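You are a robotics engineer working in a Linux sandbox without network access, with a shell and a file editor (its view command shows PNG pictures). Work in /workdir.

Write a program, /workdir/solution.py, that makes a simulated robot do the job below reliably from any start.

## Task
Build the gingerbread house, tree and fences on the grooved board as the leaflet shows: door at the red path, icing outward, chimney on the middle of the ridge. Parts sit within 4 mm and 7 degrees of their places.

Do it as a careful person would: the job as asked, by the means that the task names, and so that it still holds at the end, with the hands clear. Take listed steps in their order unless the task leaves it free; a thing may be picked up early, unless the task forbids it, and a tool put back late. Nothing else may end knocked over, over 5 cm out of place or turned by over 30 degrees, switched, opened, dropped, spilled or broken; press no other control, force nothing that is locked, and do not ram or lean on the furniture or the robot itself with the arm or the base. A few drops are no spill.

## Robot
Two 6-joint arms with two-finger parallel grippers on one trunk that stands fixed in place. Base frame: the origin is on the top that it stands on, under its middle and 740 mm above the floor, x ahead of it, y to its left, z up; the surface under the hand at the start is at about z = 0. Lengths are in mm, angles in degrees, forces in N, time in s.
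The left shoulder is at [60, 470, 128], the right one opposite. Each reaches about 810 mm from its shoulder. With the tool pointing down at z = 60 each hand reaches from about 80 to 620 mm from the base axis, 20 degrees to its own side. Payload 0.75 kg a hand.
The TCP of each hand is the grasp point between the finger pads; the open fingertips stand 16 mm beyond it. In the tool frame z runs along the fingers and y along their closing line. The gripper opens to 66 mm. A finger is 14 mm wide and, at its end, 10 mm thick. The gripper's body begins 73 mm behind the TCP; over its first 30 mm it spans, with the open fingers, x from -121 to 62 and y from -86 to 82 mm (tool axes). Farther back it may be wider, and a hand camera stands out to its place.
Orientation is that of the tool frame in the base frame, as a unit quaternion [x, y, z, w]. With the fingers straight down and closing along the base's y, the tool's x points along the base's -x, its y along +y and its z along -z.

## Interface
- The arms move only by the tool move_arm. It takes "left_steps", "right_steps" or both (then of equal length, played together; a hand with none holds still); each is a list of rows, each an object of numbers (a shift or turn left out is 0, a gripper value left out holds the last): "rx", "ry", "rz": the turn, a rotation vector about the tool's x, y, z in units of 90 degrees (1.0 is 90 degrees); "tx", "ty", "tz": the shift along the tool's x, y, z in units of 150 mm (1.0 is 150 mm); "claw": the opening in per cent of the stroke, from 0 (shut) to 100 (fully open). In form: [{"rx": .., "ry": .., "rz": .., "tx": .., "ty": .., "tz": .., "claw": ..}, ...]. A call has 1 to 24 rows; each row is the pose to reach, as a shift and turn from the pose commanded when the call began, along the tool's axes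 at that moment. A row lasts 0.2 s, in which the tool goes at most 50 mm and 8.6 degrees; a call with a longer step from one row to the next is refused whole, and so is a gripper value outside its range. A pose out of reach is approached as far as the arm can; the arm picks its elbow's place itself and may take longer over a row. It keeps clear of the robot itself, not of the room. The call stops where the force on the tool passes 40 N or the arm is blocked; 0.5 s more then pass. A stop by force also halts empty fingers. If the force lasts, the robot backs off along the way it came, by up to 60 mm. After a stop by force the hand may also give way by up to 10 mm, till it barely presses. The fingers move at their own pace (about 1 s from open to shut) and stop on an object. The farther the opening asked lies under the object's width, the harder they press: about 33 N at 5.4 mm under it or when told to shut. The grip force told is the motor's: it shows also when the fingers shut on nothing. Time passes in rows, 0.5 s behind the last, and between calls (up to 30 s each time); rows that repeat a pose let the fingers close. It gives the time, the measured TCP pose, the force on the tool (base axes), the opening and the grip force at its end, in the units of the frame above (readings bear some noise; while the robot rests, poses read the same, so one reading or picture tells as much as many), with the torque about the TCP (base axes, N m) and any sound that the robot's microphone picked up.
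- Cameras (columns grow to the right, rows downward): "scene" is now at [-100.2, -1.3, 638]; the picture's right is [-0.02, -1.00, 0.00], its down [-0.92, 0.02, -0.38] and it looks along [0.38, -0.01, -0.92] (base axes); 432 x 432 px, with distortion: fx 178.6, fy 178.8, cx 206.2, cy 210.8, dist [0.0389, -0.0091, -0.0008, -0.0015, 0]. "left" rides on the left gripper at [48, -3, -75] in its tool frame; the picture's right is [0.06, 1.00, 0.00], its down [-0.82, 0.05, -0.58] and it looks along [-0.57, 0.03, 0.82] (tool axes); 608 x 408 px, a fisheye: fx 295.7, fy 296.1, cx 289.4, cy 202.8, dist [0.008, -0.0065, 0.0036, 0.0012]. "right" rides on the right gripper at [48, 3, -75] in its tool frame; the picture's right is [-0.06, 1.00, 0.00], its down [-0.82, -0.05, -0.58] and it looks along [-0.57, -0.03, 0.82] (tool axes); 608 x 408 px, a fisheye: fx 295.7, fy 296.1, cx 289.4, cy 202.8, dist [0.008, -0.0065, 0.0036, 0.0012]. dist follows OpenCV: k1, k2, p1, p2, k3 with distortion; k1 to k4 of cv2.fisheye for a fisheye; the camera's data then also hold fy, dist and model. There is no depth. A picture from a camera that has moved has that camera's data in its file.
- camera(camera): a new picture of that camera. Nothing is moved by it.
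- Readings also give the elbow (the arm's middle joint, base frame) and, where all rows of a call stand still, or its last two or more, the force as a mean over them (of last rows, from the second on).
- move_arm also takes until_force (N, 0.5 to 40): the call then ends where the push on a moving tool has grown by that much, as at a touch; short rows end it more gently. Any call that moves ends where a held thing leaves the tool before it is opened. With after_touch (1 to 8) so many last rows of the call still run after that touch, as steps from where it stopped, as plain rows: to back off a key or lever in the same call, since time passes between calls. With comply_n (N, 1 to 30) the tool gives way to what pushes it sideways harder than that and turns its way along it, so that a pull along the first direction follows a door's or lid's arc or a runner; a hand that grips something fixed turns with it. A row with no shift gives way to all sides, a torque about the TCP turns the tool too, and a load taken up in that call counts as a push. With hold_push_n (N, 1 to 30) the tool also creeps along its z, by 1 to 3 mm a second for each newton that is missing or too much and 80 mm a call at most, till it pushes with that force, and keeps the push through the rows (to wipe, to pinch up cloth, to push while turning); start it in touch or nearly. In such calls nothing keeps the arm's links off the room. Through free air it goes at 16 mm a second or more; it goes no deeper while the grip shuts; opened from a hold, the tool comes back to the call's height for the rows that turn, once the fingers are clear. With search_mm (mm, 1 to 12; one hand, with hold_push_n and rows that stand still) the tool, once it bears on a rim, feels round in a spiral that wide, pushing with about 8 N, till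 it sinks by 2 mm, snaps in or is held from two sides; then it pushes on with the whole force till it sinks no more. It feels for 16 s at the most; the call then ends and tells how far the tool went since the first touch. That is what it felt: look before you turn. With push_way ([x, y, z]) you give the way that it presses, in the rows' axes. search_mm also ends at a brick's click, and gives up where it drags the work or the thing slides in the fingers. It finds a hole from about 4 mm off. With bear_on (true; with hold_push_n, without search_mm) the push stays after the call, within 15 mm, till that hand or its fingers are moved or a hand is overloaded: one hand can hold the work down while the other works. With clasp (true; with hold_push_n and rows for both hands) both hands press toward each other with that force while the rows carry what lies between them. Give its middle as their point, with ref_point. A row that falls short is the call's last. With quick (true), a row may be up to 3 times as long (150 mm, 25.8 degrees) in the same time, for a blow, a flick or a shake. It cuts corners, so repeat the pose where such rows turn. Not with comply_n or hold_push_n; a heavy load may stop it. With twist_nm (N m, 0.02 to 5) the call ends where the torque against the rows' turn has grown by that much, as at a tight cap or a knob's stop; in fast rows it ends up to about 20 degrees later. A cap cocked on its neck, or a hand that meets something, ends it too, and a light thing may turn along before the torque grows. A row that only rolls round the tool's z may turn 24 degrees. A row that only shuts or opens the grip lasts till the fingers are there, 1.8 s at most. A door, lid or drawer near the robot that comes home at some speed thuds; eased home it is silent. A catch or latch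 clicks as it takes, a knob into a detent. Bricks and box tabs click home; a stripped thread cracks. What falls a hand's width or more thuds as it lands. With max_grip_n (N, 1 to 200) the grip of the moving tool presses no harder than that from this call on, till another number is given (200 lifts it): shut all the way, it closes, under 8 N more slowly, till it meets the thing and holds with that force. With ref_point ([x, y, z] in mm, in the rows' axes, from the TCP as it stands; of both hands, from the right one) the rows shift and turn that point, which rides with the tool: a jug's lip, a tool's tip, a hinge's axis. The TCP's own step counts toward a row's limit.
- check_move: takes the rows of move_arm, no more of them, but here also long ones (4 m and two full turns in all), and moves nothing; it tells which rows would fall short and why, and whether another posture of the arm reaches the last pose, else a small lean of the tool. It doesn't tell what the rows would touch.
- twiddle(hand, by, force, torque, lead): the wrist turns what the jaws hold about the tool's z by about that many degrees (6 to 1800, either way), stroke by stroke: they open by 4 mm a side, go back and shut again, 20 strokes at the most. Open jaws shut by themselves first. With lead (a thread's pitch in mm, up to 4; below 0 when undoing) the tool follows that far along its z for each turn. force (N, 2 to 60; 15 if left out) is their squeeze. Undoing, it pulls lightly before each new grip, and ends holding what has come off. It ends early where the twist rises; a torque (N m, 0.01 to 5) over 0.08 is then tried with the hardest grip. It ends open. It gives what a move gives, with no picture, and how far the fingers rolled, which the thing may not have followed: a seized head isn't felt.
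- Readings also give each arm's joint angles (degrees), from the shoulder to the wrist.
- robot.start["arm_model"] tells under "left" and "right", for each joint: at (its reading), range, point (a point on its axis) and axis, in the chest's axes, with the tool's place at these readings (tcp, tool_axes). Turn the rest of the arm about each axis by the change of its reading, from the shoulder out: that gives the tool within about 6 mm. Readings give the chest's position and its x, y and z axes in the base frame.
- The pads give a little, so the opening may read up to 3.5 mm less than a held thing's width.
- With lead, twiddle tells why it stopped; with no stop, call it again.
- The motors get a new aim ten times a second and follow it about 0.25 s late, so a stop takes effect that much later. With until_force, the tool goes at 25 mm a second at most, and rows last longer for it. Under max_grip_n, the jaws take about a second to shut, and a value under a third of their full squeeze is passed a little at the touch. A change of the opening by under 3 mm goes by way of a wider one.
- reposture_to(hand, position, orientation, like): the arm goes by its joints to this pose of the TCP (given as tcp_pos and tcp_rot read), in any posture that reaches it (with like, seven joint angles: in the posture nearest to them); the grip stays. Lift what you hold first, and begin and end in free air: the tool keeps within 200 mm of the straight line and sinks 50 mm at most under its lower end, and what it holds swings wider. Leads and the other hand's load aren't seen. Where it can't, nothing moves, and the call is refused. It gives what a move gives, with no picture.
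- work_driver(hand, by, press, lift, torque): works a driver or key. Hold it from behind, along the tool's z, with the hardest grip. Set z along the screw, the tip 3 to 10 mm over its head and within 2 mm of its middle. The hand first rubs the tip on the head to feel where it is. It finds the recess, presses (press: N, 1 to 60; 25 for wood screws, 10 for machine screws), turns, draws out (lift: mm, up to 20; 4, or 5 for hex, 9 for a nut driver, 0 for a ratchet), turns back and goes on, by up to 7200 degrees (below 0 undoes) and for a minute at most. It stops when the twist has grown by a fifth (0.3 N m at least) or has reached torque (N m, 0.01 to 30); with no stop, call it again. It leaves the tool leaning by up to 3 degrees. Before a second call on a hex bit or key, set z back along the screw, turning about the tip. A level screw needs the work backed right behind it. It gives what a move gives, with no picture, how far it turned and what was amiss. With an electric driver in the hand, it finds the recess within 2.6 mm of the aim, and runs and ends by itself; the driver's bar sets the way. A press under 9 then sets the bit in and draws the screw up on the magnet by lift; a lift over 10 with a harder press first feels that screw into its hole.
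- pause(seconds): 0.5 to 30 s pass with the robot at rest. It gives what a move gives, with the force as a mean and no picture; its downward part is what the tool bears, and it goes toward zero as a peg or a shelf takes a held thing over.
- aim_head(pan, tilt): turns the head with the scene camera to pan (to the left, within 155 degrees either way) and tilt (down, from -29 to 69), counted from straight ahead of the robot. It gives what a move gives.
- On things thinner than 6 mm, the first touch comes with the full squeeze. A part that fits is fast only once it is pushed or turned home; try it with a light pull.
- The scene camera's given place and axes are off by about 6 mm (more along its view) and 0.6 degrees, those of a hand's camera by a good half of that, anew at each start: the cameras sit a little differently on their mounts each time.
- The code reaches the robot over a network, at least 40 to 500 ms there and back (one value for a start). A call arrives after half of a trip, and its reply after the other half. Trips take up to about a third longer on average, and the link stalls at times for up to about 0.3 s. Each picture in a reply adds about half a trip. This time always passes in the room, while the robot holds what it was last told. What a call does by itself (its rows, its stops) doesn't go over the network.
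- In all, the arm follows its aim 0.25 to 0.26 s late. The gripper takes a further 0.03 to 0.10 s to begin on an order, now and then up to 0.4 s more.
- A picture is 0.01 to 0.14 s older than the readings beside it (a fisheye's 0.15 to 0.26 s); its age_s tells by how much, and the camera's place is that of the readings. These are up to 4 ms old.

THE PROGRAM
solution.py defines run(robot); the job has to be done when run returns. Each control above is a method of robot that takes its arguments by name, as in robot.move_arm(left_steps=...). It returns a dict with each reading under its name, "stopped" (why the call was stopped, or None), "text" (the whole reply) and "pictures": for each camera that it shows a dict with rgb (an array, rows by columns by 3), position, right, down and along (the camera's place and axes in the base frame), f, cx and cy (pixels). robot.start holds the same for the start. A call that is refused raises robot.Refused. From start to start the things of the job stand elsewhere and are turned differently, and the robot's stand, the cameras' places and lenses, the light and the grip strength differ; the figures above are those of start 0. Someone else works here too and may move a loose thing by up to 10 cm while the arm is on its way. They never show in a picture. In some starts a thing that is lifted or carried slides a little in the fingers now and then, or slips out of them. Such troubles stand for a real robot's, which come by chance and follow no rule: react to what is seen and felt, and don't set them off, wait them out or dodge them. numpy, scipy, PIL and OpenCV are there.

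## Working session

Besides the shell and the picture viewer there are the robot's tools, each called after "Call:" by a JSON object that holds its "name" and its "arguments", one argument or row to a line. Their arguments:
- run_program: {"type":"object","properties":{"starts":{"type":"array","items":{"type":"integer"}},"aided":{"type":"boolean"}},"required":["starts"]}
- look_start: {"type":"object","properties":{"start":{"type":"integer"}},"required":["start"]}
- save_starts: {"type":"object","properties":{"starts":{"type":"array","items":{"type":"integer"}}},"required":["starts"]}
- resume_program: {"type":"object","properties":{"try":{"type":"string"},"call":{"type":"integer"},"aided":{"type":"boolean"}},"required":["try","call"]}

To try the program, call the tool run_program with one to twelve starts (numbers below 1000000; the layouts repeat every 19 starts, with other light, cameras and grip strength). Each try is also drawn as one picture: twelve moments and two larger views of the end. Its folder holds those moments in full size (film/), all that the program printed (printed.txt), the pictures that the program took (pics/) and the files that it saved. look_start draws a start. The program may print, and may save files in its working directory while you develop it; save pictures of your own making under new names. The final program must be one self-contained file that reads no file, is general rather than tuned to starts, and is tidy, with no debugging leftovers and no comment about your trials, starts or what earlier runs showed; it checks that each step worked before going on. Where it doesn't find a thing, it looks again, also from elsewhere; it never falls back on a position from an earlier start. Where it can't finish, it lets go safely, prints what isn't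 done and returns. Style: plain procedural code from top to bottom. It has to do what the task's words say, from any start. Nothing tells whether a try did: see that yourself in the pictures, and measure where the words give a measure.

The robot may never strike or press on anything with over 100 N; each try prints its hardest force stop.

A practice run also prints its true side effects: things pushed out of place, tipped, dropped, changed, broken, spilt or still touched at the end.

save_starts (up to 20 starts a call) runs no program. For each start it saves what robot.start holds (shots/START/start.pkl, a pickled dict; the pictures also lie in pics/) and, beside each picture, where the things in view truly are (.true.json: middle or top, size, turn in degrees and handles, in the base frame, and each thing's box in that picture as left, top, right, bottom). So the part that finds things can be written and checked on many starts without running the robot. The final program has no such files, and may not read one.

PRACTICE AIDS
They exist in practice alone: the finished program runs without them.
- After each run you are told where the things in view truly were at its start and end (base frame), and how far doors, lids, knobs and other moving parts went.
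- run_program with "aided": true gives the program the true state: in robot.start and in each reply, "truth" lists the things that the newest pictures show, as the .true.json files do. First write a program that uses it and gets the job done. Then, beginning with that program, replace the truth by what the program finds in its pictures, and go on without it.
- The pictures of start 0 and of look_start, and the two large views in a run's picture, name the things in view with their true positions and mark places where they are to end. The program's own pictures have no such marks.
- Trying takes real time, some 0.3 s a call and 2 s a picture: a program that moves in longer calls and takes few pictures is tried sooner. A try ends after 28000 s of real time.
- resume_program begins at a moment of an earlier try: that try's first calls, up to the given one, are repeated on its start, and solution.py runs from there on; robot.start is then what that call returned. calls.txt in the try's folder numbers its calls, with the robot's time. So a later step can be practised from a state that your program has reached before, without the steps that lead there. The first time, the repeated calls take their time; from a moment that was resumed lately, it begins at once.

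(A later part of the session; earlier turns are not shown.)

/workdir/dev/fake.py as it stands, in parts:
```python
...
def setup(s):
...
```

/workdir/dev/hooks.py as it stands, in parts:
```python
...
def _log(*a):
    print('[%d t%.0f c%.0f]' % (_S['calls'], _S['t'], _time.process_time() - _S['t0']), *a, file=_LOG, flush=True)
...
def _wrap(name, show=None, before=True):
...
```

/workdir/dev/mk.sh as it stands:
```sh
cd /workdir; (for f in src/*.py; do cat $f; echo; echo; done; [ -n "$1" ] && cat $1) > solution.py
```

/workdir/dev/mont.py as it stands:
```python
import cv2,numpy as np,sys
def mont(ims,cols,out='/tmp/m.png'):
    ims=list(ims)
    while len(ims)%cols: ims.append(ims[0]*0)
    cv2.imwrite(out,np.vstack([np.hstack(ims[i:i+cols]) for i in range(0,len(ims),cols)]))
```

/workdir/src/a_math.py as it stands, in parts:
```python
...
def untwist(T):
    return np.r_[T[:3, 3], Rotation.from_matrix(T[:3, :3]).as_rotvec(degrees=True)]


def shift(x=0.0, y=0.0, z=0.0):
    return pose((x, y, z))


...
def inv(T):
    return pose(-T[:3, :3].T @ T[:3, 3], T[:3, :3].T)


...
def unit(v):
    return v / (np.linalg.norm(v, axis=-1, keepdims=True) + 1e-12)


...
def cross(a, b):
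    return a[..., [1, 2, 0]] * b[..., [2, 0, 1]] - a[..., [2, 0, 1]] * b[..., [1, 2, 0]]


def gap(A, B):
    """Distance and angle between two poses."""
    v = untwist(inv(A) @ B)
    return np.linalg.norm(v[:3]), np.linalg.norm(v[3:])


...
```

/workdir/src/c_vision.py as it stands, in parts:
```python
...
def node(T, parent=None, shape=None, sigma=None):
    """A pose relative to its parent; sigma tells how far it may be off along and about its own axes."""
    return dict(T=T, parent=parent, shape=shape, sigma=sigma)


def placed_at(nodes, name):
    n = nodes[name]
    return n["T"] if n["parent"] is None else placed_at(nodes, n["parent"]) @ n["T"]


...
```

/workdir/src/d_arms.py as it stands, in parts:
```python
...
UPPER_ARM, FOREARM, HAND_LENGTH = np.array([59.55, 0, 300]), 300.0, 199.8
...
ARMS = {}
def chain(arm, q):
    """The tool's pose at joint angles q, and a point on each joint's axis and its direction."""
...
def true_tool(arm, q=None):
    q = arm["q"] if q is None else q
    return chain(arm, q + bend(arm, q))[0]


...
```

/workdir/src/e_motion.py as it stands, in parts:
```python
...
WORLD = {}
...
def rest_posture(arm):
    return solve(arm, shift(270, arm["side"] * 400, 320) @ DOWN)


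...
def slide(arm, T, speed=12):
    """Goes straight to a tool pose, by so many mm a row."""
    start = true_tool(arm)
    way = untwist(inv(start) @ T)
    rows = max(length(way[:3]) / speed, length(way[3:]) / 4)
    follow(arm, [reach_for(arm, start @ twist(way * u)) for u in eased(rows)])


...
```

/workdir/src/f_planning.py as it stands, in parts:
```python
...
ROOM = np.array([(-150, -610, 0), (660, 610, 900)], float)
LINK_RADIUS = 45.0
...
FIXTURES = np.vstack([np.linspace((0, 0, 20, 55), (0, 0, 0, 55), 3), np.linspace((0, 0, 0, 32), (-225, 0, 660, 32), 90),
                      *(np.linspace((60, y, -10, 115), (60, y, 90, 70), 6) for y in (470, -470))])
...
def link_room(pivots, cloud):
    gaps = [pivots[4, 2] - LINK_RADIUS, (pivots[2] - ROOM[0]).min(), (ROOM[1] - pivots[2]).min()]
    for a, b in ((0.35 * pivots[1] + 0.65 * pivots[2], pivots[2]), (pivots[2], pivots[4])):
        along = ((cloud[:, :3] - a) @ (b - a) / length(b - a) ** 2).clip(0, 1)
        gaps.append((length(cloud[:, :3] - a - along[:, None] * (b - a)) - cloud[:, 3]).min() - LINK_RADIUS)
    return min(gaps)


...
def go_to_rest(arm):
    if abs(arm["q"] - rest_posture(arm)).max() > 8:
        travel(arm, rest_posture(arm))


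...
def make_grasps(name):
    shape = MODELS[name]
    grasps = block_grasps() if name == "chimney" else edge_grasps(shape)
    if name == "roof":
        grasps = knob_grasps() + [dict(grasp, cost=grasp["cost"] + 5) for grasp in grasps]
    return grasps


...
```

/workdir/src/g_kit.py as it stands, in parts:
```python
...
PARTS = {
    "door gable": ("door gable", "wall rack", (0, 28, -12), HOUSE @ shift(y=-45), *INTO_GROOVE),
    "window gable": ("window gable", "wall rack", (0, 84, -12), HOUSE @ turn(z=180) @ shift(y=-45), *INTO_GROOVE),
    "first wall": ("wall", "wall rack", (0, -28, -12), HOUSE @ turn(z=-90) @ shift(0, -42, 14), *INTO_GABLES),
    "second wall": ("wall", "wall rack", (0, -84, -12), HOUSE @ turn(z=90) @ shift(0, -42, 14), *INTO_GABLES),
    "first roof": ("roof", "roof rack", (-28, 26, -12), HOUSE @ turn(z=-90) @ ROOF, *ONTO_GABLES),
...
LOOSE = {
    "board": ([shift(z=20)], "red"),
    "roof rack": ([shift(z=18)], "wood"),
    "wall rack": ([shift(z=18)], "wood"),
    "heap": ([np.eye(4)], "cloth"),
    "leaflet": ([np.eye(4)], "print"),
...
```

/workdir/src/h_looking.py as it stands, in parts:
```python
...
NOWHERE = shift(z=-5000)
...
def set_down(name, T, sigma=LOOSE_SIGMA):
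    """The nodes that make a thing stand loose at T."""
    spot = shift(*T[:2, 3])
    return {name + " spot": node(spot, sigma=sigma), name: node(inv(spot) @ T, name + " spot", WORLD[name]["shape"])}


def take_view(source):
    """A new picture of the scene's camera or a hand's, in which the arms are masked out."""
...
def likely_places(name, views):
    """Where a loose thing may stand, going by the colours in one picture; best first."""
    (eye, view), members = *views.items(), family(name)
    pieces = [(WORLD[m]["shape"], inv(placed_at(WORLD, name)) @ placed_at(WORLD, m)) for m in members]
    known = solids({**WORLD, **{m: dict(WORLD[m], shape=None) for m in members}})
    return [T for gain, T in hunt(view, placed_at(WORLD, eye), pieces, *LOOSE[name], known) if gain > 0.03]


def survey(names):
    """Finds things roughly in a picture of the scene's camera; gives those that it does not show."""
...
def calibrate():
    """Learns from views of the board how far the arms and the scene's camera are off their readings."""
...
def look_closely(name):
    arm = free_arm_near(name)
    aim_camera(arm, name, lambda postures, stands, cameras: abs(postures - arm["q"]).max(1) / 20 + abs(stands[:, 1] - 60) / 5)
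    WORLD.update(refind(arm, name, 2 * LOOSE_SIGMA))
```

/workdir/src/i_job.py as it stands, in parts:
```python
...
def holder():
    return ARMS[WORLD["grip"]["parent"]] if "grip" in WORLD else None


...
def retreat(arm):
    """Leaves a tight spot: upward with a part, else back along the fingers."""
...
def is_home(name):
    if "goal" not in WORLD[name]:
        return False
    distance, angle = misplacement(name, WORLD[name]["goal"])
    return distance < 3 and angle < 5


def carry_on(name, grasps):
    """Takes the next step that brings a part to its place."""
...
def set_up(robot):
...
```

```bash
cd /workdir && cat src/i_job.py dev/hooks.py dev/lib.py dev/fake.py; ls runs; ls /tmp/*.py
```

```text
# ---------------------------------------------------------------- handling the parts

FINGERTIPS = np.array([(0, 0, 16.0), (0, 0, 0)])


def holder():
    return ARMS[WORLD["grip"]["parent"]] if "grip" in WORLD else None


def in_hand(name):
    return WORLD["grip"]["T"] @ WORLD[name]["T"]


def seat(name, parent, T):
    WORLD[name] = dict(node(T, parent, WORLD[name]["shape"], SEATED_SIGMA), home=T)


def stand_off(arm, T, opening):
    """A posture a hand's width short of a tool pose, from which to look before going on."""
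    inward, cloud = unit((arm["shoulder"] - T[:3, 3]) * (1, 1, 0)), surroundings(arm)
    for rise, pull in ((80, 0), (80, 40), (60, 80), (45, 0), (45, 50), (30, 100), (20, 0), (20, 40)):
        q = joints_for(arm, shift(*inward * pull + (0, 0, rise)) @ T)
        if leeway(q) > 2 and arm_room(arm, q, opening, cloud) > 20:
            return q
    return reach_for(arm, T)


def retreat(arm):
    """Leaves a tight spot: upward with a part, else back along the fingers."""
    for _ in range(5):
        T = true_tool(arm)
        T = shift(z=22) @ T if arm is holder() else T @ shift(z=-22)
        if arm_room(arm, arm["q"], arm["opening"], surroundings(arm)) > 14 or leeway(joints_for(arm, T)) < 0:
            break
        slide(arm, T)


def let_go(arm, width):
    """Opens the fingers as wide as there is room for, and draws them back."""
    T, cloud = true_tool(arm), surroundings(arm)
    play = next((p for p in (PLAY, 13) if grasp_room(T, width + p, cloud) > 3), LEAST_PLAY)
    send(arm, [arm["q"] + slack(arm, arm["q"])[0]])
    set_opening(arm, width + play)
    slide(arm, T @ shift(z=-DRAW_BACK), 8)


def grip(arm, name, grasp):
    """Lines the hand up with a part by its own camera and shuts it there."""
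    opening, tracked = grasp["width"] + PLAY, [name]
    tracked += [other for other in family(lineage(WORLD, name)[-1]) if other != name]

    def tool(back):
        return placed_at(WORLD, name) @ grasp["T"] @ shift(z=-back)

    if not holder():
        travel(arm, stand_off(arm, tool(DRAW_BACK), STROKE), opening)
        observe([arm], tracked)
    travel(arm, reach_for(arm, tool(DRAW_BACK)), opening)
    observe([arm], tracked)
    settle(arm, tool(DRAW_BACK), FINGERTIPS, 2.5)
    slide(arm, tool(0), 10)
    if settle(arm, tool(0), FINGERTIPS, 1.3) > 4:
        raise Trouble(f"the fingers can't get at the {name}")
    off = untwist(inv(true_tool(arm)) @ tool(0))
    set_opening(arm, 0)
    if not -5 < arm["opening"] - grasp["width"] < 2.5:
        set_opening(arm, opening)
        raise Trouble(f"the fingers missed the {name}")
    sigma = KNOB_SIGMA if grasp["width"] == 2 * KNOB_RADIUS else GRIP_SIGMA
    return {"grip": dict(node(twist(off * (sigma > 1.5)), arm["hand"], None, sigma), width=grasp["width"],
                         opening=arm["opening"]),
            name: node(inv(grasp["T"]), "grip", WORLD[name]["shape"])}


def pick(arm, name, grasp):
    lift = PARTS[name][4][0] if WORLD[name]["parent"] == "board" else 30
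    WORLD.update(grip(arm, name, grasp))
    slide(arm, shift(z=lift) @ true_tool(arm), 8)


def facing_cost(arm, T):
    """Ranks viewpoints that are near, quickly reached and face a plate at T."""
    def cost(postures, stands, cameras):
        facing = abs(unit(cameras[:, :3, 3] - T[:3, 3]) @ T[:3, 1])
        return 10 * (1 - facing) + stands[:, 2] / 50 + abs(postures - arm["q"]).max(1) / 40
    return cost


def hand_over(giver, name, grasp, place):
    taker, width = ARMS[giver["other"]], WORLD["grip"]["width"]
    travel(giver, reach_for(giver, place @ inv(in_hand(name))))
    move_to_view(taker, viewpoints(taker, WORLD, [name], giver["hand"], surroundings(taker),
                                   arm_boxes(giver, giver["q"], width), facing_cost(taker, place), 8))
    observe([giver, taker], [name])
    WORLD.update(grip(taker, name, grasp))
    let_go(giver, width)


def aim_of(name, goal):
    """Where a part belongs, going by where the parts that it rests on really stand."""
    T, middle = placed_at(WORLD, "board") @ goal, WORLD[name]["shape"]["box"].mean(0)
    drifts = [apply(placed_at(WORLD, other) @ inv(WORLD[other]["goal"]) @ goal, middle) - apply(T, middle)
              for other in PARTS[name][5]]
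    return shift(*np.mean(drifts or [np.zeros(3)], 0)) @ T


def watch_place(arm, name, goal):
    """Brings the other hand's camera to where it sees the part go in."""
    other, stages, width = ARMS[arm["other"]], PARTS[name][4], WORLD["grip"]["width"]
    tools = [shift(z=height) @ aim_of(name, goal) @ inv(in_hand(name)) for height in (0, stages[-1], stages[0])]
    postures = [joints_for(arm, T) for T in tools + [tools[0] @ shift(z=-DRAW_BACK)]]
    points = np.vstack([apply(T @ in_hand(name), WORLD[name]["shape"]["points"]) for T in tools])
    cloud = np.vstack([surroundings(other), np.insert(points, 3, 0, 1), *(arm_cloud(arm, q, width) for q in postures)])
    nodes = {**WORLD, arm["hand"]: node(tools[1])}
    move_to_view(other, viewpoints(other, nodes, [name, *family("board")], "board", cloud,
                                   arm_boxes(arm, postures[1], width), facing_cost(other, aim_of(name, goal)), 14))


def misplacement(name, goal):
    """By how many mm a part's middle and by how many degrees it is off its place."""
    middle = shift(*WORLD[name]["shape"]["box"].mean(0))
    return gap(placed_at(WORLD, "board") @ goal @ middle, placed_at(WORLD, name) @ middle)


def lower(arm, T, height, depth):
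    """Lowers the tool from a height above T to a depth below it, in short steps, till it is held up."""
    for level in np.linspace(height, -depth, 2 + int((height + depth) / 8))[1:]:
        slide(arm, shift(z=level) @ T, 4)
        if true_tool(arm)[2, 3] - T[2, 3] > level + 7:
            break


def place(arm, name, goal):
    """Lines a held part up over its place, lowers it and lets go once it is seen to be home."""
    arms, tracked, (stages, _, bias, press) = [arm, ARMS[arm["other"]]], [name, *family("board")], PARTS[name][4:]

    def tool(height, share=1.0):
        return shift(z=height) @ aim_of(name, goal) @ shift(*share * np.array(bias)) @ inv(in_hand(name))

    def foot():
        (x0, _, z0), (x1, _, _) = WORLD[name]["shape"]["box"]
        return apply(in_hand(name), [(0.7 * x0, 0, z0), (0.7 * x1, 0, z0)])

    travel(arm, stand_off(arm, tool(stages[0]), arm["opening"]))
    watch_place(arm, name, goal)
    observe(arms, tracked)
    travel(arm, reach_for(arm, tool(stages[0])))
    observe(arms, tracked)
    for attempt in range(4):
        for height, below in zip(stages, stages[1:] + (None,)):
            for _ in range(3):
                before = tool(height)
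                settle(arm, before, foot(), 1.0 if height < stages[0] else 2.5)
                if height < stages[0]:
                    observe(arms, tracked)
                if length(apply(tool(height), foot()) - apply(before, foot())).max() < 2.5:
                    break
            settle(arm, tool(height), foot(), 0.8 if height < stages[0] else 2.5)
        lower(arm, tool(0, 0.3), stages[-1], press)
        observe(arms, tracked)
        distance, angle = misplacement(name, goal)
        if distance < 2.5 and angle < 4:
            break
        slide(arm, shift(z=stages[0] - (true_tool(arm)[2, 3] - tool(0)[2, 3])) @ true_tool(arm), 8)
        observe(arms, tracked)
    else:
        raise Trouble(f"the {name} does not go into its place")
    T, width = inv(placed_at(WORLD, "board")) @ placed_at(WORLD, name), WORLD.pop("grip")["width"]
    WORLD[name] = node(T, "board", WORLD[name]["shape"], SETTLING_SIGMA)
    let_go(arm, width)
    observe(arms[::-1], tracked)
    seat(name, "board", WORLD[name]["T"])
    WORLD[name]["goal"] = goal


def is_home(name):
    if "goal" not in WORLD[name]:
        return False
    distance, angle = misplacement(name, WORLD[name]["goal"])
    return distance < 3 and angle < 5


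def carry_on(name, grasps):
    """Takes the next step that brings a part to its place."""
    arm, goals = holder(), goals_of(name)
    if not arm and doubt(name):
        look_closely(lineage(WORLD, name)[-2])
    holding = arm and (arm["hand"], dict(T=inv(in_hand(name)), width=WORLD["grip"]["width"], cost=0, least=0.5))
    plan = plan_carry(name, grasps, [placed_at(WORLD, "board") @ goal for goal in goals], PARTS[name][4][0], holding)
    if not arm:
        pick(ARMS[plan["hand"]], name, plan["grasp"])
    elif "goal" in plan:
        place(arm, name, goals[plan["goal"]])
    else:
        hand_over(arm, name, plan["taken"], plan["meeting"])


def set_up(robot):
    SCENE.update(robot=robot, tint=colour_cast(robot.start["pictures"]["scene"]))
    WORLD["scene eye"] = node(camera_pose(robot.start["pictures"]["scene"]))
    for name in LOOSE:
        WORLD[name] = node(NOWHERE, None, MODELS[name])
    for name, (kind, rack, at, *_) in PARTS.items():
        if rack:
            WORLD[name] = node(NOWHERE, None, MODELS[kind])
            seat(name, rack, shift(*at))
    for hand in HANDS:
        ARMS[hand] = make_arm(robot, hand)
    take_readings(robot.start, HANDS)
    for arm in ARMS.values():
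        take_control(arm)
        glide(arm, rest_posture(arm))


def run(robot):
    set_up(robot)
    survey(LOOSE)
    calibrate()
    survey(list(LOOSE)[1:])
    grasps = {kind: make_grasps(kind) for kind, *_ in PARTS.values()}
    for name, (kind, *_) in PARTS.items():
        if name == "chimney":
            go_to_rest(ARMS["right"])
            survey([name])
        for _ in range(8):
            if not is_home(name):
                carry_on(name, grasps[kind])
    for arm in ARMS.values():
        go_to_rest(arm)
# ---- development logging (not part of the final program)
import time as _time, pickle as _pickle, os as _os, traceback as _tb
_LOG = open('log.txt', 'w'); _S = dict(t=0.0, n=0, calls=0, truth=None, t0=_time.process_time())
np.set_printoptions(suppress=True, linewidth=200, precision=1)
def _log(*a):
    print('[%d t%.0f c%.0f]' % (_S['calls'], _S['t'], _time.process_time() - _S['t0']), *a, file=_LOG, flush=True)
def _light(nodes):
    return {k: {**{a: b for a, b in n.items() if a != 'shape'}, 'shape': next((m for m, s in MODELS.items() if s is n['shape']), None)} for k, n in nodes.items()}
class _Robot:
    def __init__(s, r): s.r, s.start, s.Refused = r, r.start, r.Refused
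    def __getattr__(s, k):
        def call(**kw):
            rep = getattr(s.r, k)(**kw); _S['calls'] += 1; _S['t'] = rep.get('t', _S['t'])
            if k == 'camera': _S.setdefault('pics', []).append(_S['calls'])
            if rep.get('truth'): _S['truth'] = rep['truth']; _S.setdefault('truths', []).append((_S['calls'], rep['truth']))
            if rep.get('stopped'): _log('STOPPED', rep['stopped'], '|', rep['text'][:300].replace('\n', ' '))
            elif k != 'camera':
                extra = [l for l in rep['text'].split('\n') if any(w in l.lower() for w in ('sound', 'thud', 'short', 'crack', 'click', 'slid', 'slip'))]
                if extra: _log('TEXT', extra)
            return rep
        return call
def _wrap(name, show=None, before=True):
    f = globals()[name]
    def g(*a, **k):
        args = ' '.join(x['hand'] if isinstance(x, dict) and 'side' in x else x for x in a if isinstance(x, str) or isinstance(x, dict) and 'side' in x)
        if before: _log(name, args)
        try: r = f(*a, **k)
        except Trouble as e:
            if not getattr(e, 'logged', 0): _log('TROUBLE in', name, args, ':', e); e.logged = 1
            raise
        if show: _log(' ', name, args, '->', show(r, *a))
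        return r
    globals()[name] = g
_best_fit, _fit = best_fit, fit
def fit(*a, **k):
    r = _fit(*a, **k); _S.setdefault('fits', []).append(r); return r
def best_fit(views, tracked, *a, **k):
    _S['n'] += 1; _S['fits'] = []; r = None
    try:
        r = _best_fit(views, tracked, *a, **k); return r
    finally:
        n = r or _S['fits'][0]
        moved = {k: untwist(inv(WORLD[k]['T']) @ n[k]['T']) for k in n if k in WORLD and (k in ('grip', 'left', 'right') or k.endswith('spot') or k == tracked[0])}
        _log('  fit#%d' % _S['n'], 'OK' if r else 'FAIL', 'x%d' % len(_S['fits']), '+'.join(v[0] for v in views), ' '.join('%s %d/%d' % (''.join(w[:2] for w in k.split()), n[k]['matched'], n[k]['shown']) for k in tracked),
             '|', ' '.join('%s%s' % (k, v) for k, v in moved.items() if abs(v).max() > 0.05))
        _pickle.dump(dict(before=_light(WORLD), after=_light(n), tracked=tracked, truth=_S['truth'], calls=dict(zip(views, _S['pics'][-len(views):])),
                          hidden={k: np.packbits(v['hidden']) for k, v in views.items()}, tints={h: a['tint'] for h, a in ARMS.items()}), open('fit%03d.pkl' % _S['n'], 'wb'))
for _n in ('pick', 'hand_over', 'place', 'look_closely', 'calibrate', 'let_go', 'retreat', 'recover', 'find'):
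    if _n in globals(): _wrap(_n)
_wrap('survey', lambda r, names: str(r) + ' '.join('%s %s %.0f' % (n, placed_at(WORLD, n)[:2, 3].round(), heading(placed_at(WORLD, n))) for n in names), False)
_wrap('adjust', lambda r, *a: 'misfit %.2f board %s %.1f' % (r[1], r[0][:2, 3], heading(r[0])), False)
_wrap('misplacement', lambda r, n, g: '%.1f mm %.1f deg %s' % (*r, untwist(inv(placed_at(WORLD, 'board') @ g) @ placed_at(WORLD, n))), False)
_wrap('viewpoints', lambda r, *a: [(round(float(e), 2), round(float(c), 1)) for e, c, q in r[:3]], False)
_wrap('plan_carry', lambda r, *a: '%s cost %.1f %s tcp %s z %s' % (r['hand'], r['cost'], 'goal' if 'goal' in r else 'relay', r['grasp']['T'][:3, 3], r['grasp']['T'][:3, 2]), False)
_settle = settle
def settle(*a):
    c = _S['calls']; r = _settle(*a)
    if _S['calls'] > c: _log('    settle %.1f in %d' % (r, _S['calls'] - c))
    return r
_wrap('lower', lambda r, arm, T, *a: true_tool(arm)[:3, 3] - T[:3, 3], False)
_wrap('set_opening', lambda r, arm, o: '%.1f reads %.1f' % (o, arm['opening']), False)
_carry_on = carry_on
def carry_on(name, *a):
    _pickle.dump(dict(world=_light(WORLD), arms={h: {k: v for k, v in x.items() if k not in ('robot', 'lens')} for h, x in ARMS.items()}, calls=_S['calls']), open('state%04d.pkl' % _S['calls'], 'wb'))
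    return _carry_on(name, *a)
_run = run
def run(robot):
    try: _run(_Robot(robot))
    except Exception as e:
        _log('CRASH', repr(e), ' < '.join('%s:%d' % (f.name, f.lineno) for f in _tb.extract_tb(e.__traceback__)[::-1] if f.name != 'g')); print('CRASH', repr(e))
        _pickle.dump(dict(world=_light(WORLD), arms={h: {k: v for k, v in x.items() if k not in ('robot', 'lens')} for h, x in ARMS.items()}, calls=_S['calls']), open('state_end.pkl', 'wb'))
    _log('END', *(a['errors'][:6] for h, a in ARMS.items())); _pickle.dump(_S.get('truths'), open('truths.pkl', 'wb'))
import glob,pickle,json,sys,time
for _f in sorted(glob.glob('/workdir/src/*.py')): exec(compile(open(_f).read(),_f,'exec'))
sys.path.insert(0,'/workdir/dev')
from mont import mont
np.set_printoptions(suppress=True,linewidth=220,precision=2)
def loadpic(f):
    p=json.load(open(f.replace('.png','.json'))); p['rgb']=cv2.imread(f)[:,:,::-1].copy(); return p
def overlay(nodes,cam,view,tracked,s=2,reach=1.5,allpts=False):
    im=cv2.resize(np.ascontiguousarray(view['pic']['rgb'][:,:,::-1]),None,fx=s,fy=s,interpolation=cv2.INTER_CUBIC)
    im=(255*(im/255.)**.75).astype('u1')
    cs,_=cv2.findContours(cv2.resize(view['hidden'],None,fx=s,fy=s,interpolation=0),cv2.RETR_LIST,cv2.CHAIN_APPROX_NONE); cv2.drawContours(im,cs,-1,(255,128,0),1)
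    things=[(n['shape'],placed_at(nodes,k)) for k,n in nodes.items() if n['shape']]
    for k in tracked:
        if allpts:
            for u in project(view['pic'],apply(inv(placed_at(nodes,cam))@placed_at(nodes,k),nodes[k]['shape']['edges'][:,:3])):
                cv2.circle(im,tuple(((u+.5)*s-.5).round().astype(int)),0,(255,255,0),-1)
        se=visible_edges(view,placed_at(nodes,cam),nodes[k]['shape'],placed_at(nodes,k),things)
        if not len(se['P']): continue
        o=find_edges(view,se,reach)
        for u,oo in zip(se['uv'],o):
            cv2.circle(im,tuple(((u+.5)*s-.5).round().astype(int)),1,(0,0,255) if np.isnan(oo) else (0,255,0) if abs(oo)<.5 else (0,255,255),-1)
    return np.ascontiguousarray(im[::-1,::-1])
def tcp(r,h): return pose(r[h+'_tcp_pos'],Rotation.from_quat(r[h+'_tcp_rot']).as_matrix())
def truth(s):
    return json.load(open(f'/workdir/shots/{s%19}/pics/000_scene.true.json'))['things']
def tpose(t,z=None):
    return shift(t['centre'][0],t['centre'][1],t['foot_top_z'][1] if z is None else z)@turn(z=t['yaw'])
def tget(tr,n): return [t for t in tr if n in t['name']]
def heavy(nodes): return {k:{**n,'shape':MODELS.get(n['shape'])} for k,n in nodes.items()}
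def load_state(f):
    d=pickle.load(open(f,'rb')); WORLD.clear(); WORLD.update(heavy(d['world'])); import os
    for h in HANDS: ARMS[h]=dict(d['arms'][h],lens=loadpic(os.path.dirname(f)+f'/pics/000_{h}.png'))
    return d
def load_fit(run,n):
    d=pickle.load(open(f'{run}/fit{n:03d}.pkl','rb')); views={}
    for k,c in d['calls'].items():
        h=k.split()[0]; p=loadpic(f'{run}/pics/{c:03d}_{h}.png'); v=make_view(p,d['tints'][h]); v['hidden']=np.unpackbits(d['hidden'][k]).reshape(v['hidden'].shape); views[k]=v
    d.update(views=views,before=heavy(d['before']),after=heavy(d['after'])); return d
def show_fit(run,n,s=1.5,which='after',**k):
    d=load_fit(run,n); return [overlay(d[which],c,v,d['tracked'],s=s,**k) for c,v in d['views'].items()]
class FR: pass
def chimney_pose(t):
    c=np.array(t['centre'],float)
    if t['tilt']<10: return shift(c[0],c[1],0)@turn(z=t['yaw'])
    st=LOOSE['chimney'][0][1 if c[2]<15 else 2]
    return shift(c[0],c[1])@turn(z=t['yaw'])@shift(*-apply(st,(0,0,26.5))[:2])@st
def setup(s):
    r=FR(); r.start=pickle.load(open(f'/workdir/shots/{s}/start.pkl','rb')); WORLD.clear()
    for h in HANDS: ARMS[h]=make_arm(r,h)
    take_readings(r.start,HANDS)
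    for h,a in ARMS.items(): a['q']=rest_posture(a); WORLD[h]=node(true_tool(a)); a['sightings']=[0,0,0]
    tr=truth(s)
    for n in ('board','roof rack','wall rack'): WORLD[n]=node(tpose(tget(tr,n)[0]),None,MODELS[n],LOOSE_SIGMA)
    WORLD['leaflet']=node(tpose(tget(tr,'leaflet')[0],0),None,MODELS['leaflet']); WORLD['leaflet']['doubt']=12
    for n,(m,rack,at,*_) in PARTS.items():
        if rack: WORLD[n]=node(shift(*at),rack,MODELS[m],SEATED_SIGMA)
    c=tget(tr,'chimney') or tget(json.load(open(f'/workdir/shots/{s}/pics/000_right.true.json'))['things'],'chimney')
    WORLD['chimney']=node(chimney_pose(c[0]),None,MODELS['chimney'],LOOSE_SIGMA)
    return r
002_start0
003_start0
004_start0
005_start0
006_start0
006_start14
007_start1
007_start2
007_start3
007_start4
007_start5
007_start6
008_start0
009_start0
010_start21
010_start25
010_start30
010_start33
010_start36
011_start9
012_start9
/tmp/a.py
/tmp/b.py
/tmp/c.py
/tmp/r.py
```

View /workdir/start0/pics/000_scene.png

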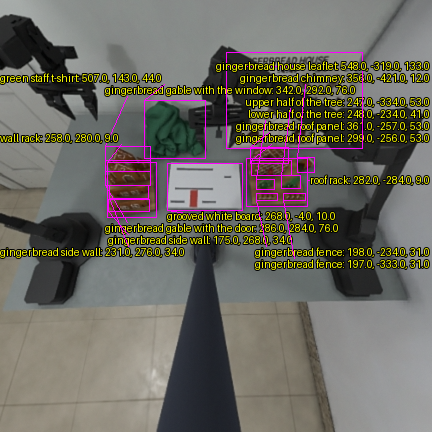

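```bash
cd /workdir && cut -c1-230 runs/012_start9/log.txt | sed -n 28,110p; cat runs/012_start9/printed.txt | tail -5 | cut -c1-300; cat /tmp/a.py
```

```text
[35 t148 c34]   fit#9 OK x1 r bo 305/368 | board spot[-0.6 -0.9 -0.3 -0.3  0.2 -0. ]
[35 t148 c35]   adjust  -> misfit 0.54 board [232.  -10.8] -71.4
[35 t148 c36]   viewpoints right eye -> [(0.39, -18.4), (0.4, -18.3), (0.49, -19.1)]
[39 t164 c36]   fit#10 OK x1 r bo 307/373 | board spot[ 0.2  0.3 -0.2 -0.3  0.4  0. ]
[39 t164 c38]   adjust  -> misfit 0.56 board [232.9  -9.9] -71.5
[39 t164 c38]   viewpoints right eye -> [(0.38, -17.0), (0.38, -16.9), (0.39, -17.0)]
[42 t177 c39]   fit#11 OK x1 r bo 307/371 | board spot[-0.2  0.3  0.1  0.1  0.  -0.1]
[42 t177 c41]   adjust  -> misfit 0.55 board [232.9  -9.9] -71.4
[42 t177 c41]   viewpoints right eye -> [(0.41, -14.6), (0.46, -14.9), (0.56, -15.2)]
[45 t190 c42]   fit#12 OK x1 r bo 307/352 | board spot[-0.6 -0.1 -0.   0.  -0.   0. ]
[45 t190 c44]   adjust  -> misfit 0.55 board [233.1 -10.1] -71.4
[49 t201 c57]   survey  -> []roof rack [ 271. -293.] -90 wall rack [270. 287.] -86 heap [511. 142.] 13 leaflet [ 564. -309.] -97 chimney [ 392. -427.] 71
[49 t201 c59] look_closely wall rack
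[49 t201 c59]   viewpoints left eye -> [(0.98, 1.4), (1.11, 1.6), (1.3, 1.9)]
[51 t220 c60]   fit#13 OK x1 l wara 95/119 doga 79/102 wiga 85/122 fiwa 118/134 sewa 83/97 | wall rack spot[-4.  -0.2 -1.   0.2  0.2 -0.5]
[51 t220 c61]   plan_carry door gable -> left cost 1.4 goal tcp [ -0.    0.  120.4] z [ 0.  0. -1.]
[51 t220 c61] pick left door gable
[53 t226 c61]   fit#14 OK x1 l doga 116/126 wara 32/33 wiga 59/69 fiwa 62/73 sewa 80/87 | door gable[-0.   0.1 -0.1 -0.2 -0.   0.1] wall rack spot[ 0.8  1.1 -1.   0.1  0.1 -0. ]
[55 t230 c61]   fit#15 OK x1 l doga 57/67 wara 12/13 wiga 38/41 fiwa 39/43 sewa 51/53 | door gable[ 0.1 -0.  -0.1 -0.1  0.1 -0. ] wall rack spot[ 0.1 -0.7 -0.9  0.2  0.  -0.2]
[57 t234 c61]     settle 0.6 in 1
[58 t235 c61]   set_opening left -> 0.0 reads 6.5
[59 t238 c62]   plan_carry door gable -> left cost 1.1 goal tcp [ -0.1   0.  119.8] z [-0.  0. -1.]
[59 t238 c62] place left door gable
[60 t241 c69]   viewpoints right board -> [(1.12, 11.8), (1.15, 12.8), (2.2, 11.5)]
[64 t256 c69]   fit#16 OK x1 l+r doga 174/208 bo 388/482 | right[ 0.7  3.  -1.2  0.2  0.4  0.3] board spot[-0.6  0.  -0.3 -0.1  0.4 -0.3] grip[ 2.  -0.  -1.  -0.1 -0.1 -0.3]
[67 t260 c70]   fit#17 OK x1 l+r doga 235/249 bo 287/347 | right[-0.1  0.  -1.8  0.1 -0.1 -0.2] board spot[ 0.8 -0.6  0.2 -0.1  0.4  0.3] grip[-0.9 -0.   0.4  0.4  0.3  0.5]
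[68 t263 c70]     settle 1.5 in 1
[70 t266 c70]     settle 0.8 in 2
[72 t266 c70]   fit#18 OK x1 l+r doga 236/243 bo 269/303 | right[-0.3 -0.1 -0.7 -0.   0.1 -0.2] board spot[ 0.  -0.1  0.1 -0.   0.4 -0. ] grip[-0.9 -0.1  0.  -0.1  0.1  0.2]
[78 t276 c71]     settle 0.5 in 6
[81 t283 c71]   lower left -> [-1.5  0.2  8.1]
[83 t283 c71]   fit#19 OK x1 l+r doga 175/182 bo 269/300 | right[-0.   0.2  0.9 -0.   0.1 -0.1] board spot[-0.3 -0.2 -0.   0.1  0.4 -0. ] grip[-0.1  0.   0.  -0.1  0.2 -0.2]
[83 t283 c71]   misplacement door gable -> 8.3 mm 0.7 deg [ 0.7 -0.7  8.2  0.1 -0.7  0.1]
[86 t287 c72]   fit#20 OK x1 l+r doga 238/246 bo 291/353 | right[ 0.3  0.4 -0.1  0.1 -0.  -0. ] board spot[ 0.3  0.3 -0.   0.   0.3  0.1] grip[-0.  -0.1 -0.6  0.1  0.1  0.1]
[88 t291 c72]     settle 0.6 in 2
[90 t291 c72]   fit#21 OK x1 l+r doga 228/243 bo 267/307 | right[-0.4 -0.1 -0.4 -0.  -0.  -0. ] board spot[-0.  -0.2 -0.   0.1  0.4 -0.1] grip[-0.3  0.1  0.2 -0.1  0.  -0.1]
[94 t298 c72]     settle 0.6 in 4
[97 t304 c72]   lower left -> [-0.2 -2.  -0.1]
[99 t304 c73]   fit#22 OK x1 l+r doga 169/176 bo 279/295 | right[ 0.3 -0.   1.1 -0.1  0.   0. ] board spot[-0.1 -0.1  0.   0.1  0.3  0. ] grip[ 0.4 -0.   0.3 -0.2  1.1 -0.1]
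[99 t304 c73]   misplacement door gable -> 1.1 mm 0.5 deg [ 0.5 -0.  -0.3  0.2  0.4 -0.1]
[99 t304 c73] let_go left
[101 t308 c73]   set_opening left -> 26.0 reads 26.4
[104 t311 c73]   fit#23 OK x1 r+l doga 215/227 bo 293/320 | door gable[-0.2  0.  -0.1 -0.1 -0.4  0.2] left[ 0.7 -3.5 -2.3  0.1 -0.1 -0.2] board spot[-3.2 -0.8  2.1 -0.1  0.4  0.2]
[104 t311 c73]   misplacement door gable -> 0.6 mm 0.2 deg [ 0.3  0.  -0.4  0.1  0.   0.1]
[104 t311 c73]   misplacement door gable -> 0.6 mm 0.2 deg [ 0.3  0.  -0.4  0.1  0.   0.1]
[104 t311 c73]   misplacement door gable -> 0.6 mm 0.2 deg [ 0.3  0.  -0.4  0.1  0.   0.1]
[104 t311 c73]   misplacement door gable -> 0.6 mm 0.2 deg [ 0.3  0.  -0.4  0.1  0.   0.1]
[104 t311 c73]   misplacement door gable -> 0.6 mm 0.2 deg [ 0.3  0.  -0.4  0.1  0.   0.1]
[104 t311 c73]   misplacement door gable -> 0.6 mm 0.2 deg [ 0.3  0.  -0.4  0.1  0.   0.1]
[104 t311 c74]   plan_carry window gable -> left cost 1.4 goal tcp [ -0.    0.  120.8] z [ 0.  0. -1.]
[104 t311 c74] pick left window gable
[108 t324 c75]   fit#24 OK x1 l wiga 118/127 wara 87/88 fiwa 90/96 sewa 88/96 | window gable[ 0.1  0.1 -0.1 -0.2  0.  -0.1] wall rack spot[-1.5  1.  -0.6  0.   0.1  0.3]
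[110 t326 c75]   fit#25 OK x1 l wiga 54/70 wara 61/61 fiwa 63/69 sewa 73/87 | window gable[-0.1  0.1 -0.  -0.2 -0.  -0. ] wall rack spot[ 0.  -0.1 -0.3 -0.2  0.1  0. ]
[112 t331 c75]     settle 1.1 in 1
[113 t332 c75]   set_opening left -> 0.0 reads 6.5
[114 t335 c76]   plan_carry window gable -> left cost 1.1 goal tcp [ -0.7  -0.  120.5] z [-0. -0. -1.]
[114 t335 c76] place left window gable
[116 t344 c81]   viewpoints right board -> [(0.94, 12.0), (1.19, 12.5), (1.11, 14.7)]
[121 t364 c85]   fit#26 OK x1 l+r wiga 156/181 bo 319/345 doga 140/170 | right[ 0.8  1.5  0.9 -0.4 -0.2 -0. ] board spot[ 2.9  4.3 -0.5  0.2 -0.2  0. ] grip[ 1.6 -0.  -2.9 -0.4 -0.5  0.4]
[124 t367 c85]   fit#27 OK x1 l+r wiga 202/223 bo 214/226 doga 135/169 | right[ 2.1 -0.4 -1.2  0.  -0.   0.1] board spot[ 0.3 -2.8 -0.3  0.1 -0.  -0.1] grip[-0.3  0.   1.7 -0.4  0.5 -0.5]
[125 t371 c85]     settle 0.9 in 1
[127 t371 c86]   fit#28 OK x1 l+r wiga 201/222 bo 170/182 doga 135/162 | right[ 0.1  0.2 -0.5  0.1 -0.1  0.1] board spot[-0.1  0.1 -0.5  0.1 -0.1 -0.1] grip[-0.3  0.  -0.   0.   0.2 -0.2]
[130 t378 c86]   lower left -> [ 1.   0.2 -0. ]
[132 t378 c86]   fit#29 OK x1 l+r wiga 153/158 bo 161/169 doga 120/151 | right[-0.3 -0.7 -0.5  0.1 -0.3 -0.1] board spot[ 0.   0.3 -0.5  0.1 -0.   0.1] grip[-0.6 -0.1  0.2  0.5  0.6  0.2]
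[132 t378 c86]   misplacement window gable -> 0.9 mm 0.4 deg [-0.4 -0.2 -0.2  0.2 -0.3 -0.2]
[132 t378 c86] let_go left
[134 t382 c86]   set_opening left -> 26.0 reads 26.7
[137 t385 c87]   fit#30 OK x1 r+l wiga 202/215 bo 215/226 doga 132/160 | window gable[ 0.9  0.4 -0.7 -0.1 -0.1 -0.2] left[ 1.2  2.2 -0.3  0.1 -0.3  0.4] board spot[ 1.7  1.5 -0.5 -0.1 -0.  -0.4]
[137 t385 c87]   misplacement window gable -> 0.8 mm 0.6 deg [ 0.5  0.2 -0.8  0.1 -0.4 -0.4]
[137 t385 c87]   misplacement window gable -> 0.8 mm 0.6 deg [ 0.5  0.2 -0.8  0.1 -0.4 -0.4]
[137 t385 c87]   misplacement window gable -> 0.8 mm 0.6 deg [ 0.5  0.2 -0.8  0.1 -0.4 -0.4]
[137 t385 c87]   misplacement window gable -> 0.8 mm 0.6 deg [ 0.5  0.2 -0.8  0.1 -0.4 -0.4]
[137 t385 c87]   misplacement window gable -> 0.8 mm 0.6 deg [ 0.5  0.2 -0.8  0.1 -0.4 -0.4]
[137 t385 c87]   misplacement window gable -> 0.8 mm 0.6 deg [ 0.5  0.2 -0.8  0.1 -0.4 -0.4]
[137 t385 c87]   plan_carry first wall -> left cost 1.4 goal tcp [-0.   0.  51.4] z [ 0.  0. -1.]
[137 t385 c87] pick left first wall
[140 t395 c88]   fit#31 OK x1 l fiwa 84/94 wara 78/78 sewa 43/48 | first wall[ 0.2  0.  -0.1 -0.3  0.  -0.1] wall rack spot[-0.6 -0.7 -0.5  0.1  0.1 -0.2]
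[142 t398 c88]   fit#32 OK x1 l fiwa 86/92 wara 37/38 sewa 27/30 | first wall[ 0.1  0.  -0.1 -0.2  0.  -0.1] wall rack spot[ 0.4  0.4 -1.1  0.1  0.  -0.1]
[144 t403 c88]   set_opening left -> 0.0 reads 6.0
[145 t405 c88]   plan_carry first wall -> left cost 1.1 goal tcp [ 0.5  0.  52.3] z [ 0.  0. -1.]
[145 t405 c88] place left first wall
[146 t409 c93]   viewpoints right board -> [(2.15, 9.4), (2.32, 12.0), (2.57, 9.6)]
[149 t416 c94]   fit#33 OK x1 l+r fiwa 93/103 bo 192/208 doga 220/270 wiga 193/204 | right[ 2.2  1.7  0.3 -0.3  0.1  0. ] board spot[-2.3 -0.2 -1.9  0.  -0.1  0.4] grip[ 1.1 -0.1 -2.  -0.1 -0.4  0. ]
CRASH Trouble('the right arm was stopped: stopped in row 7 (right hand): the arm was blocked (upper arm on something outside); the commanded pose is now the measured one')
exec(open('/workdir/dev/lib.py').read())
exec(open('/workdir/dev/fake.py').read())
G={m:make_grasps(m) for m in {p[0] for p in PARTS.values()}}
def tl(g): return '%.0f'%np.degrees(np.arccos(-g['T'][2,2].clip(-1,1)))
for s in eval(sys.argv[1]):
    setup(s); t0=time.time(); out=''
    for name,(m,rack,at,goal,stages,sup) in PARTS.items():
        B=WORLD['board']['T']; hold=None; k=0; out+=' '
        try:
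            for n in range(5):
                p=plan_carry(name,G[m],[B@g for g in goals_of(name)],stages[0],hold)
                out+=p['hand'][0]+tl(p['grasp'])
                if 'goal' in p: k=p['goal']; out+='(%.1f)'%p['cost']; break
                out+='>%.0f>'%hands_apart(p['grasp'],p['taken']); hold=(ARMS[p['hand']]['other'],p['taken'])
        except Trouble as e: out+='NONE'
        WORLD[name]=node(goals_of(name)[k],'board',MODELS[m],SEATED_SIGMA)
    print(s,out,'%.0fs'%(time.time()-t0),flush=True)
```

```bash
cd /workdir && python3 - <<'E'
import re
p='src/f_planning.py'; s=open(p).read()
s=s.replace('''    gaps = [pivots[4, 2] - LINK_RADIUS, (pivots[2] - ROOM[0]).min(), (ROOM[1] - pivots[2]).min()]
''','''    upper = pivots[2] - pivots[1]
    crook = pivots[2] - UPPER_ARM[0] * unit(cross(cross(upper, pivots[4] - pivots[2]), upper))
    gaps = [pivots[4, 2] - LINK_RADIUS, (np.array([crook, pivots[2]]) - ROOM[0]).min() - 25,
            (ROOM[1] - np.array([crook, pivots[2]])).min() - 25]
''')
open(p,'w').write(s)
p='src/i_job.py'; s=open(p).read()
s=s.replace('''        if true_tool(arm)[2, 3] - T[2, 3] > level + 7:
            break
''','''        if true_tool(arm)[2, 3] - T[2, 3] > level + 7:
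            break
    for sway in ((0, 0), (1.5, 0), (-1.5, 0), (0, 1.5), (0, -1.5)):
        left = true_tool(arm)[2, 3] - T[2, 3]
        if 1.8 < left < height - 6 and depth > 3:
            slide(arm, shift(*sway, -min(left + depth, 11)) @ true_tool(arm), 4)
''')
i=s.index('def run(robot):')
s=s[:i]+'''def recover(name):
    """Gets the hands clear after a trouble and looks where things are now."""
    arm = holder()
    if arm and arm["opening"] < WORLD["grip"]["opening"] - 3:
        del WORLD["grip"]
        WORLD[name] = node(NOWHERE, None, WORLD[name]["shape"])
        for arm in ARMS.values():
            go_to_rest(arm)
        take_view("scene")
        raise RuntimeError("lost " + name)
    for arm in ARMS.values():
        retreat(arm)
    for arm in ARMS.values():
        go_to_rest(arm)
    views = take_view("scene")
    for thing in LOOSE:
        if WORLD[thing]["parent"] == thing + " spot":
            places = likely_places(thing, views)
            if places and gap(places[0], placed_at(WORLD, thing))[0] > 20:
                WORLD.update(set_down(thing, places[0]))
            WORLD[thing + " spot"]["doubt"] = 12 if thing in ("heap", "leaflet") else 5
    look_closely("board")


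def run(robot):
    set_up(robot)
    survey(LOOSE)
    calibrate()
    survey(list(LOOSE)[1:])
    grasps = {kind: make_grasps(kind) for kind, *_ in PARTS.values()}
    for name, (kind, *_) in PARTS.items():
        if name == "chimney":
            go_to_rest(ARMS["right"])
            survey([name])
        troubles = 0
        while not is_home(name):
            try:
                carry_on(name, grasps[kind])
            except Trouble:
                troubles += 1
                if troubles > 2:
                    raise
                recover(name)
    for arm in ARMS.values():
        go_to_rest(arm)
'''
open(p,'w').write(s)
E
cat > /tmp/t.py <<'E'
exec(open('/workdir/dev/lib.py').read())
exec(open('/workdir/dev/fake.py').read())
setup(9); a=ARMS['right']
for q in ([73,-28.5,141,-36,26,-5],[73,-15,141,-36,26,-5],rest_posture(a)):
    T,p,_=chain(a,np.array(q,float)); u=p[2]-p[1]; print(p[2],p[2] - UPPER_ARM[0] * unit(cross(cross(u, p[4] - p[2]), u)),link_room(p,FIXTURES[:5]))
E
python3 /tmp/t.py; (OMP_NUM_THREADS=1 sed -i 's/(m,rack,at,goal,stages,sup)/(m,rack,at,goal,stages,*_)/' /tmp/a.py; OMP_NUM_THREADS=1 python3 /tmp/a.py "range(0,19,2)" & OMP_NUM_THREADS=1 python3 /tmp/a.py "range(1,19,2)"; wait) | sort -n
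```

```text
[  33.84 -556.82  420.26] [  17.21 -611.2   402.58] -26.201611267037947
[  54.5  -489.22  433.39] [  37.13 -546.05  429.47] 38.95403014128249
[  -0.67 -490.36  427.2 ] [ -55.89 -508.79  414.67] 69.11152843970265
0  l0(1.4) l10(1.5) l0(1.4) l0(1.7) r20(2.9) r35(3.4) r90(4.4) r0(1.6) r0(1.8) r10(3.4) r0(2.2) 7s
1  l20(1.7) l60>30>r0(1.1) l20>26>r90>28>l90>25>r0(1.2) l20(3.5) r20(2.8) r20(2.8) r70(3.0) r0(1.6) r0(1.7) r45>20>l20(1.5) r0(2.0) 22s
2  l20(2.0) l0(1.4) l0(1.5) l0(1.5) r25(2.8) r20(2.7) r10(1.6) r20(2.9) r45(3.6) r0(1.7) r0(1.7) 7s
3  l10(1.5) l20(1.8) l0(1.6) l0>27>r90>28>l90>25>r0(1.1) r20(2.8) r25(2.9) r10(1.7) r0(1.6) r0(1.8) r0(1.8) r0(2.2) 13s
4  l0(1.4) l0(1.5) l0(1.4) l0(1.6) r20(3.2) r35(3.3) r70(3.8) r10(1.7) r0(1.9) l45(3.8) r45>21>l10(1.2) 9s
5  l10(1.5) l20(1.7) l0(1.5) l0>27>r90>28>l90>25>r0(1.2) r20(2.8) r25(3.1) r30(2.1) r0(1.6) r0(1.8) r0(1.9) r0(2.3) 17s
6  l20(1.8) l60>30>r0(1.1) l0>27>r90>28>l90>25>r0(1.3) l20(3.7) r20(2.7) r25(2.8) r0(1.7) r0(1.6) r0(1.7) r0>22>l120>25>r90>21>l20(1.5) r0(2.0) 26s
7  l20(1.9) l20(1.7) l0>27>r90>28>l90>25>r0(1.1) l0(2.4) r20(2.7) r20(2.7) r0(1.6) r0(1.7) r0(2.2) r0(1.7) r0(2.0) 15s
8  l0(1.4) l0(1.4) l0(1.4) l0(1.4) r20(2.9) r20(2.9) r100>11>l10(1.1) r0(1.9) r10(2.3) r0(1.7) r0(2.3) 16s
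9  l0(1.4) l0(1.4) l0(1.4) l0(1.6) r20(2.8) r30(3.1) r20(1.8) r0(1.6) r0(1.8) r0(1.8) r0(2.5) 6s
10  l0(1.7) l0(1.4) l0(1.5) l10(3.0) r25(2.7) r20(2.7) r90(5.6) r10(2.0) r30(2.4) r0(1.7) r0(2.4) 9s
11  l10(1.5) l0(1.5) l0(2.2) l0(1.5) r25(2.7) r25(3.1) r20(2.1) r10(2.1) r60>21>l30(1.3) r0(1.7) r0(2.6) 11s
12  l10(1.5) l10(1.5) l0(1.5) l20>26>r90>28>l90>25>r0(1.1) r20(2.7) r20(2.8) r10(1.7) r0(1.6) r0(1.8) r0(1.7) r0(2.1) 14s
13  l10(1.5) l0(1.4) l0(1.4) l0(1.5) r20(2.7) r20(2.7) r50(3.1) r0(1.7) r0(2.1) r0(1.7) r0(1.9) 10s
14  l30(2.5) l0(1.5) l0(1.6) l10(2.2) r25(2.8) r20(2.7) r10(1.7) r20(2.4) r30(2.5) r0(1.7) r0(1.7) 10s
15  l0(1.4) l10(1.5) l0(1.4) l0(1.7) r20(2.8) r30(3.2) r20(2.6) r0(1.6) r0(1.8) r0(2.1) r0(2.7) 9s
16  l10(1.5) l10(1.5) l0(1.5) l0>27>r90>28>l90>25>r0(1.2) r20(2.8) r25(2.9) r10(2.1) r0(1.6) r0(1.8) r0(1.7) r0(2.2) 15s
17  l0(1.4) l0(1.4) l0(1.5) l0(1.7) r20(2.7) r30(2.9) r20(2.2) r0(1.6) r0(2.0) r0(1.8) r20>23>l90>20>r20(1.4) 13s
18  l0(1.5) l30(2.9) l10(2.5) l0(1.8) r25(2.7) r25(2.8) r10(1.7) r0(1.6) r0(1.8) l45(4.0) r10(3.7) 6s
```

```bash
cd /workdir && python3 - <<'E'
p='dev/hooks.py'; s=open(p).read()
s=s.replace("""_wrap('misplacement', lambda r, n, g: '%.1f mm %.1f deg %s' % (*r, untwist(inv(placed_at(WORLD, 'board') @ g) @ placed_at(WORLD, n))), False)""",
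"""_mis = misplacement
def misplacement(n, g):
    r = _mis(n, g); s = '%s %.1f mm %.1f deg %s' % (n, *r, untwist(inv(placed_at(WORLD, 'board') @ g) @ placed_at(WORLD, n)))
    if s != _S.get('mis'): _log('  misplacement', s)
    _S['mis'] = s
    return r""")
open(p,'w').write(s)
E
sh dev/mk.sh dev/hooks.py
```

```text
(no output)
```

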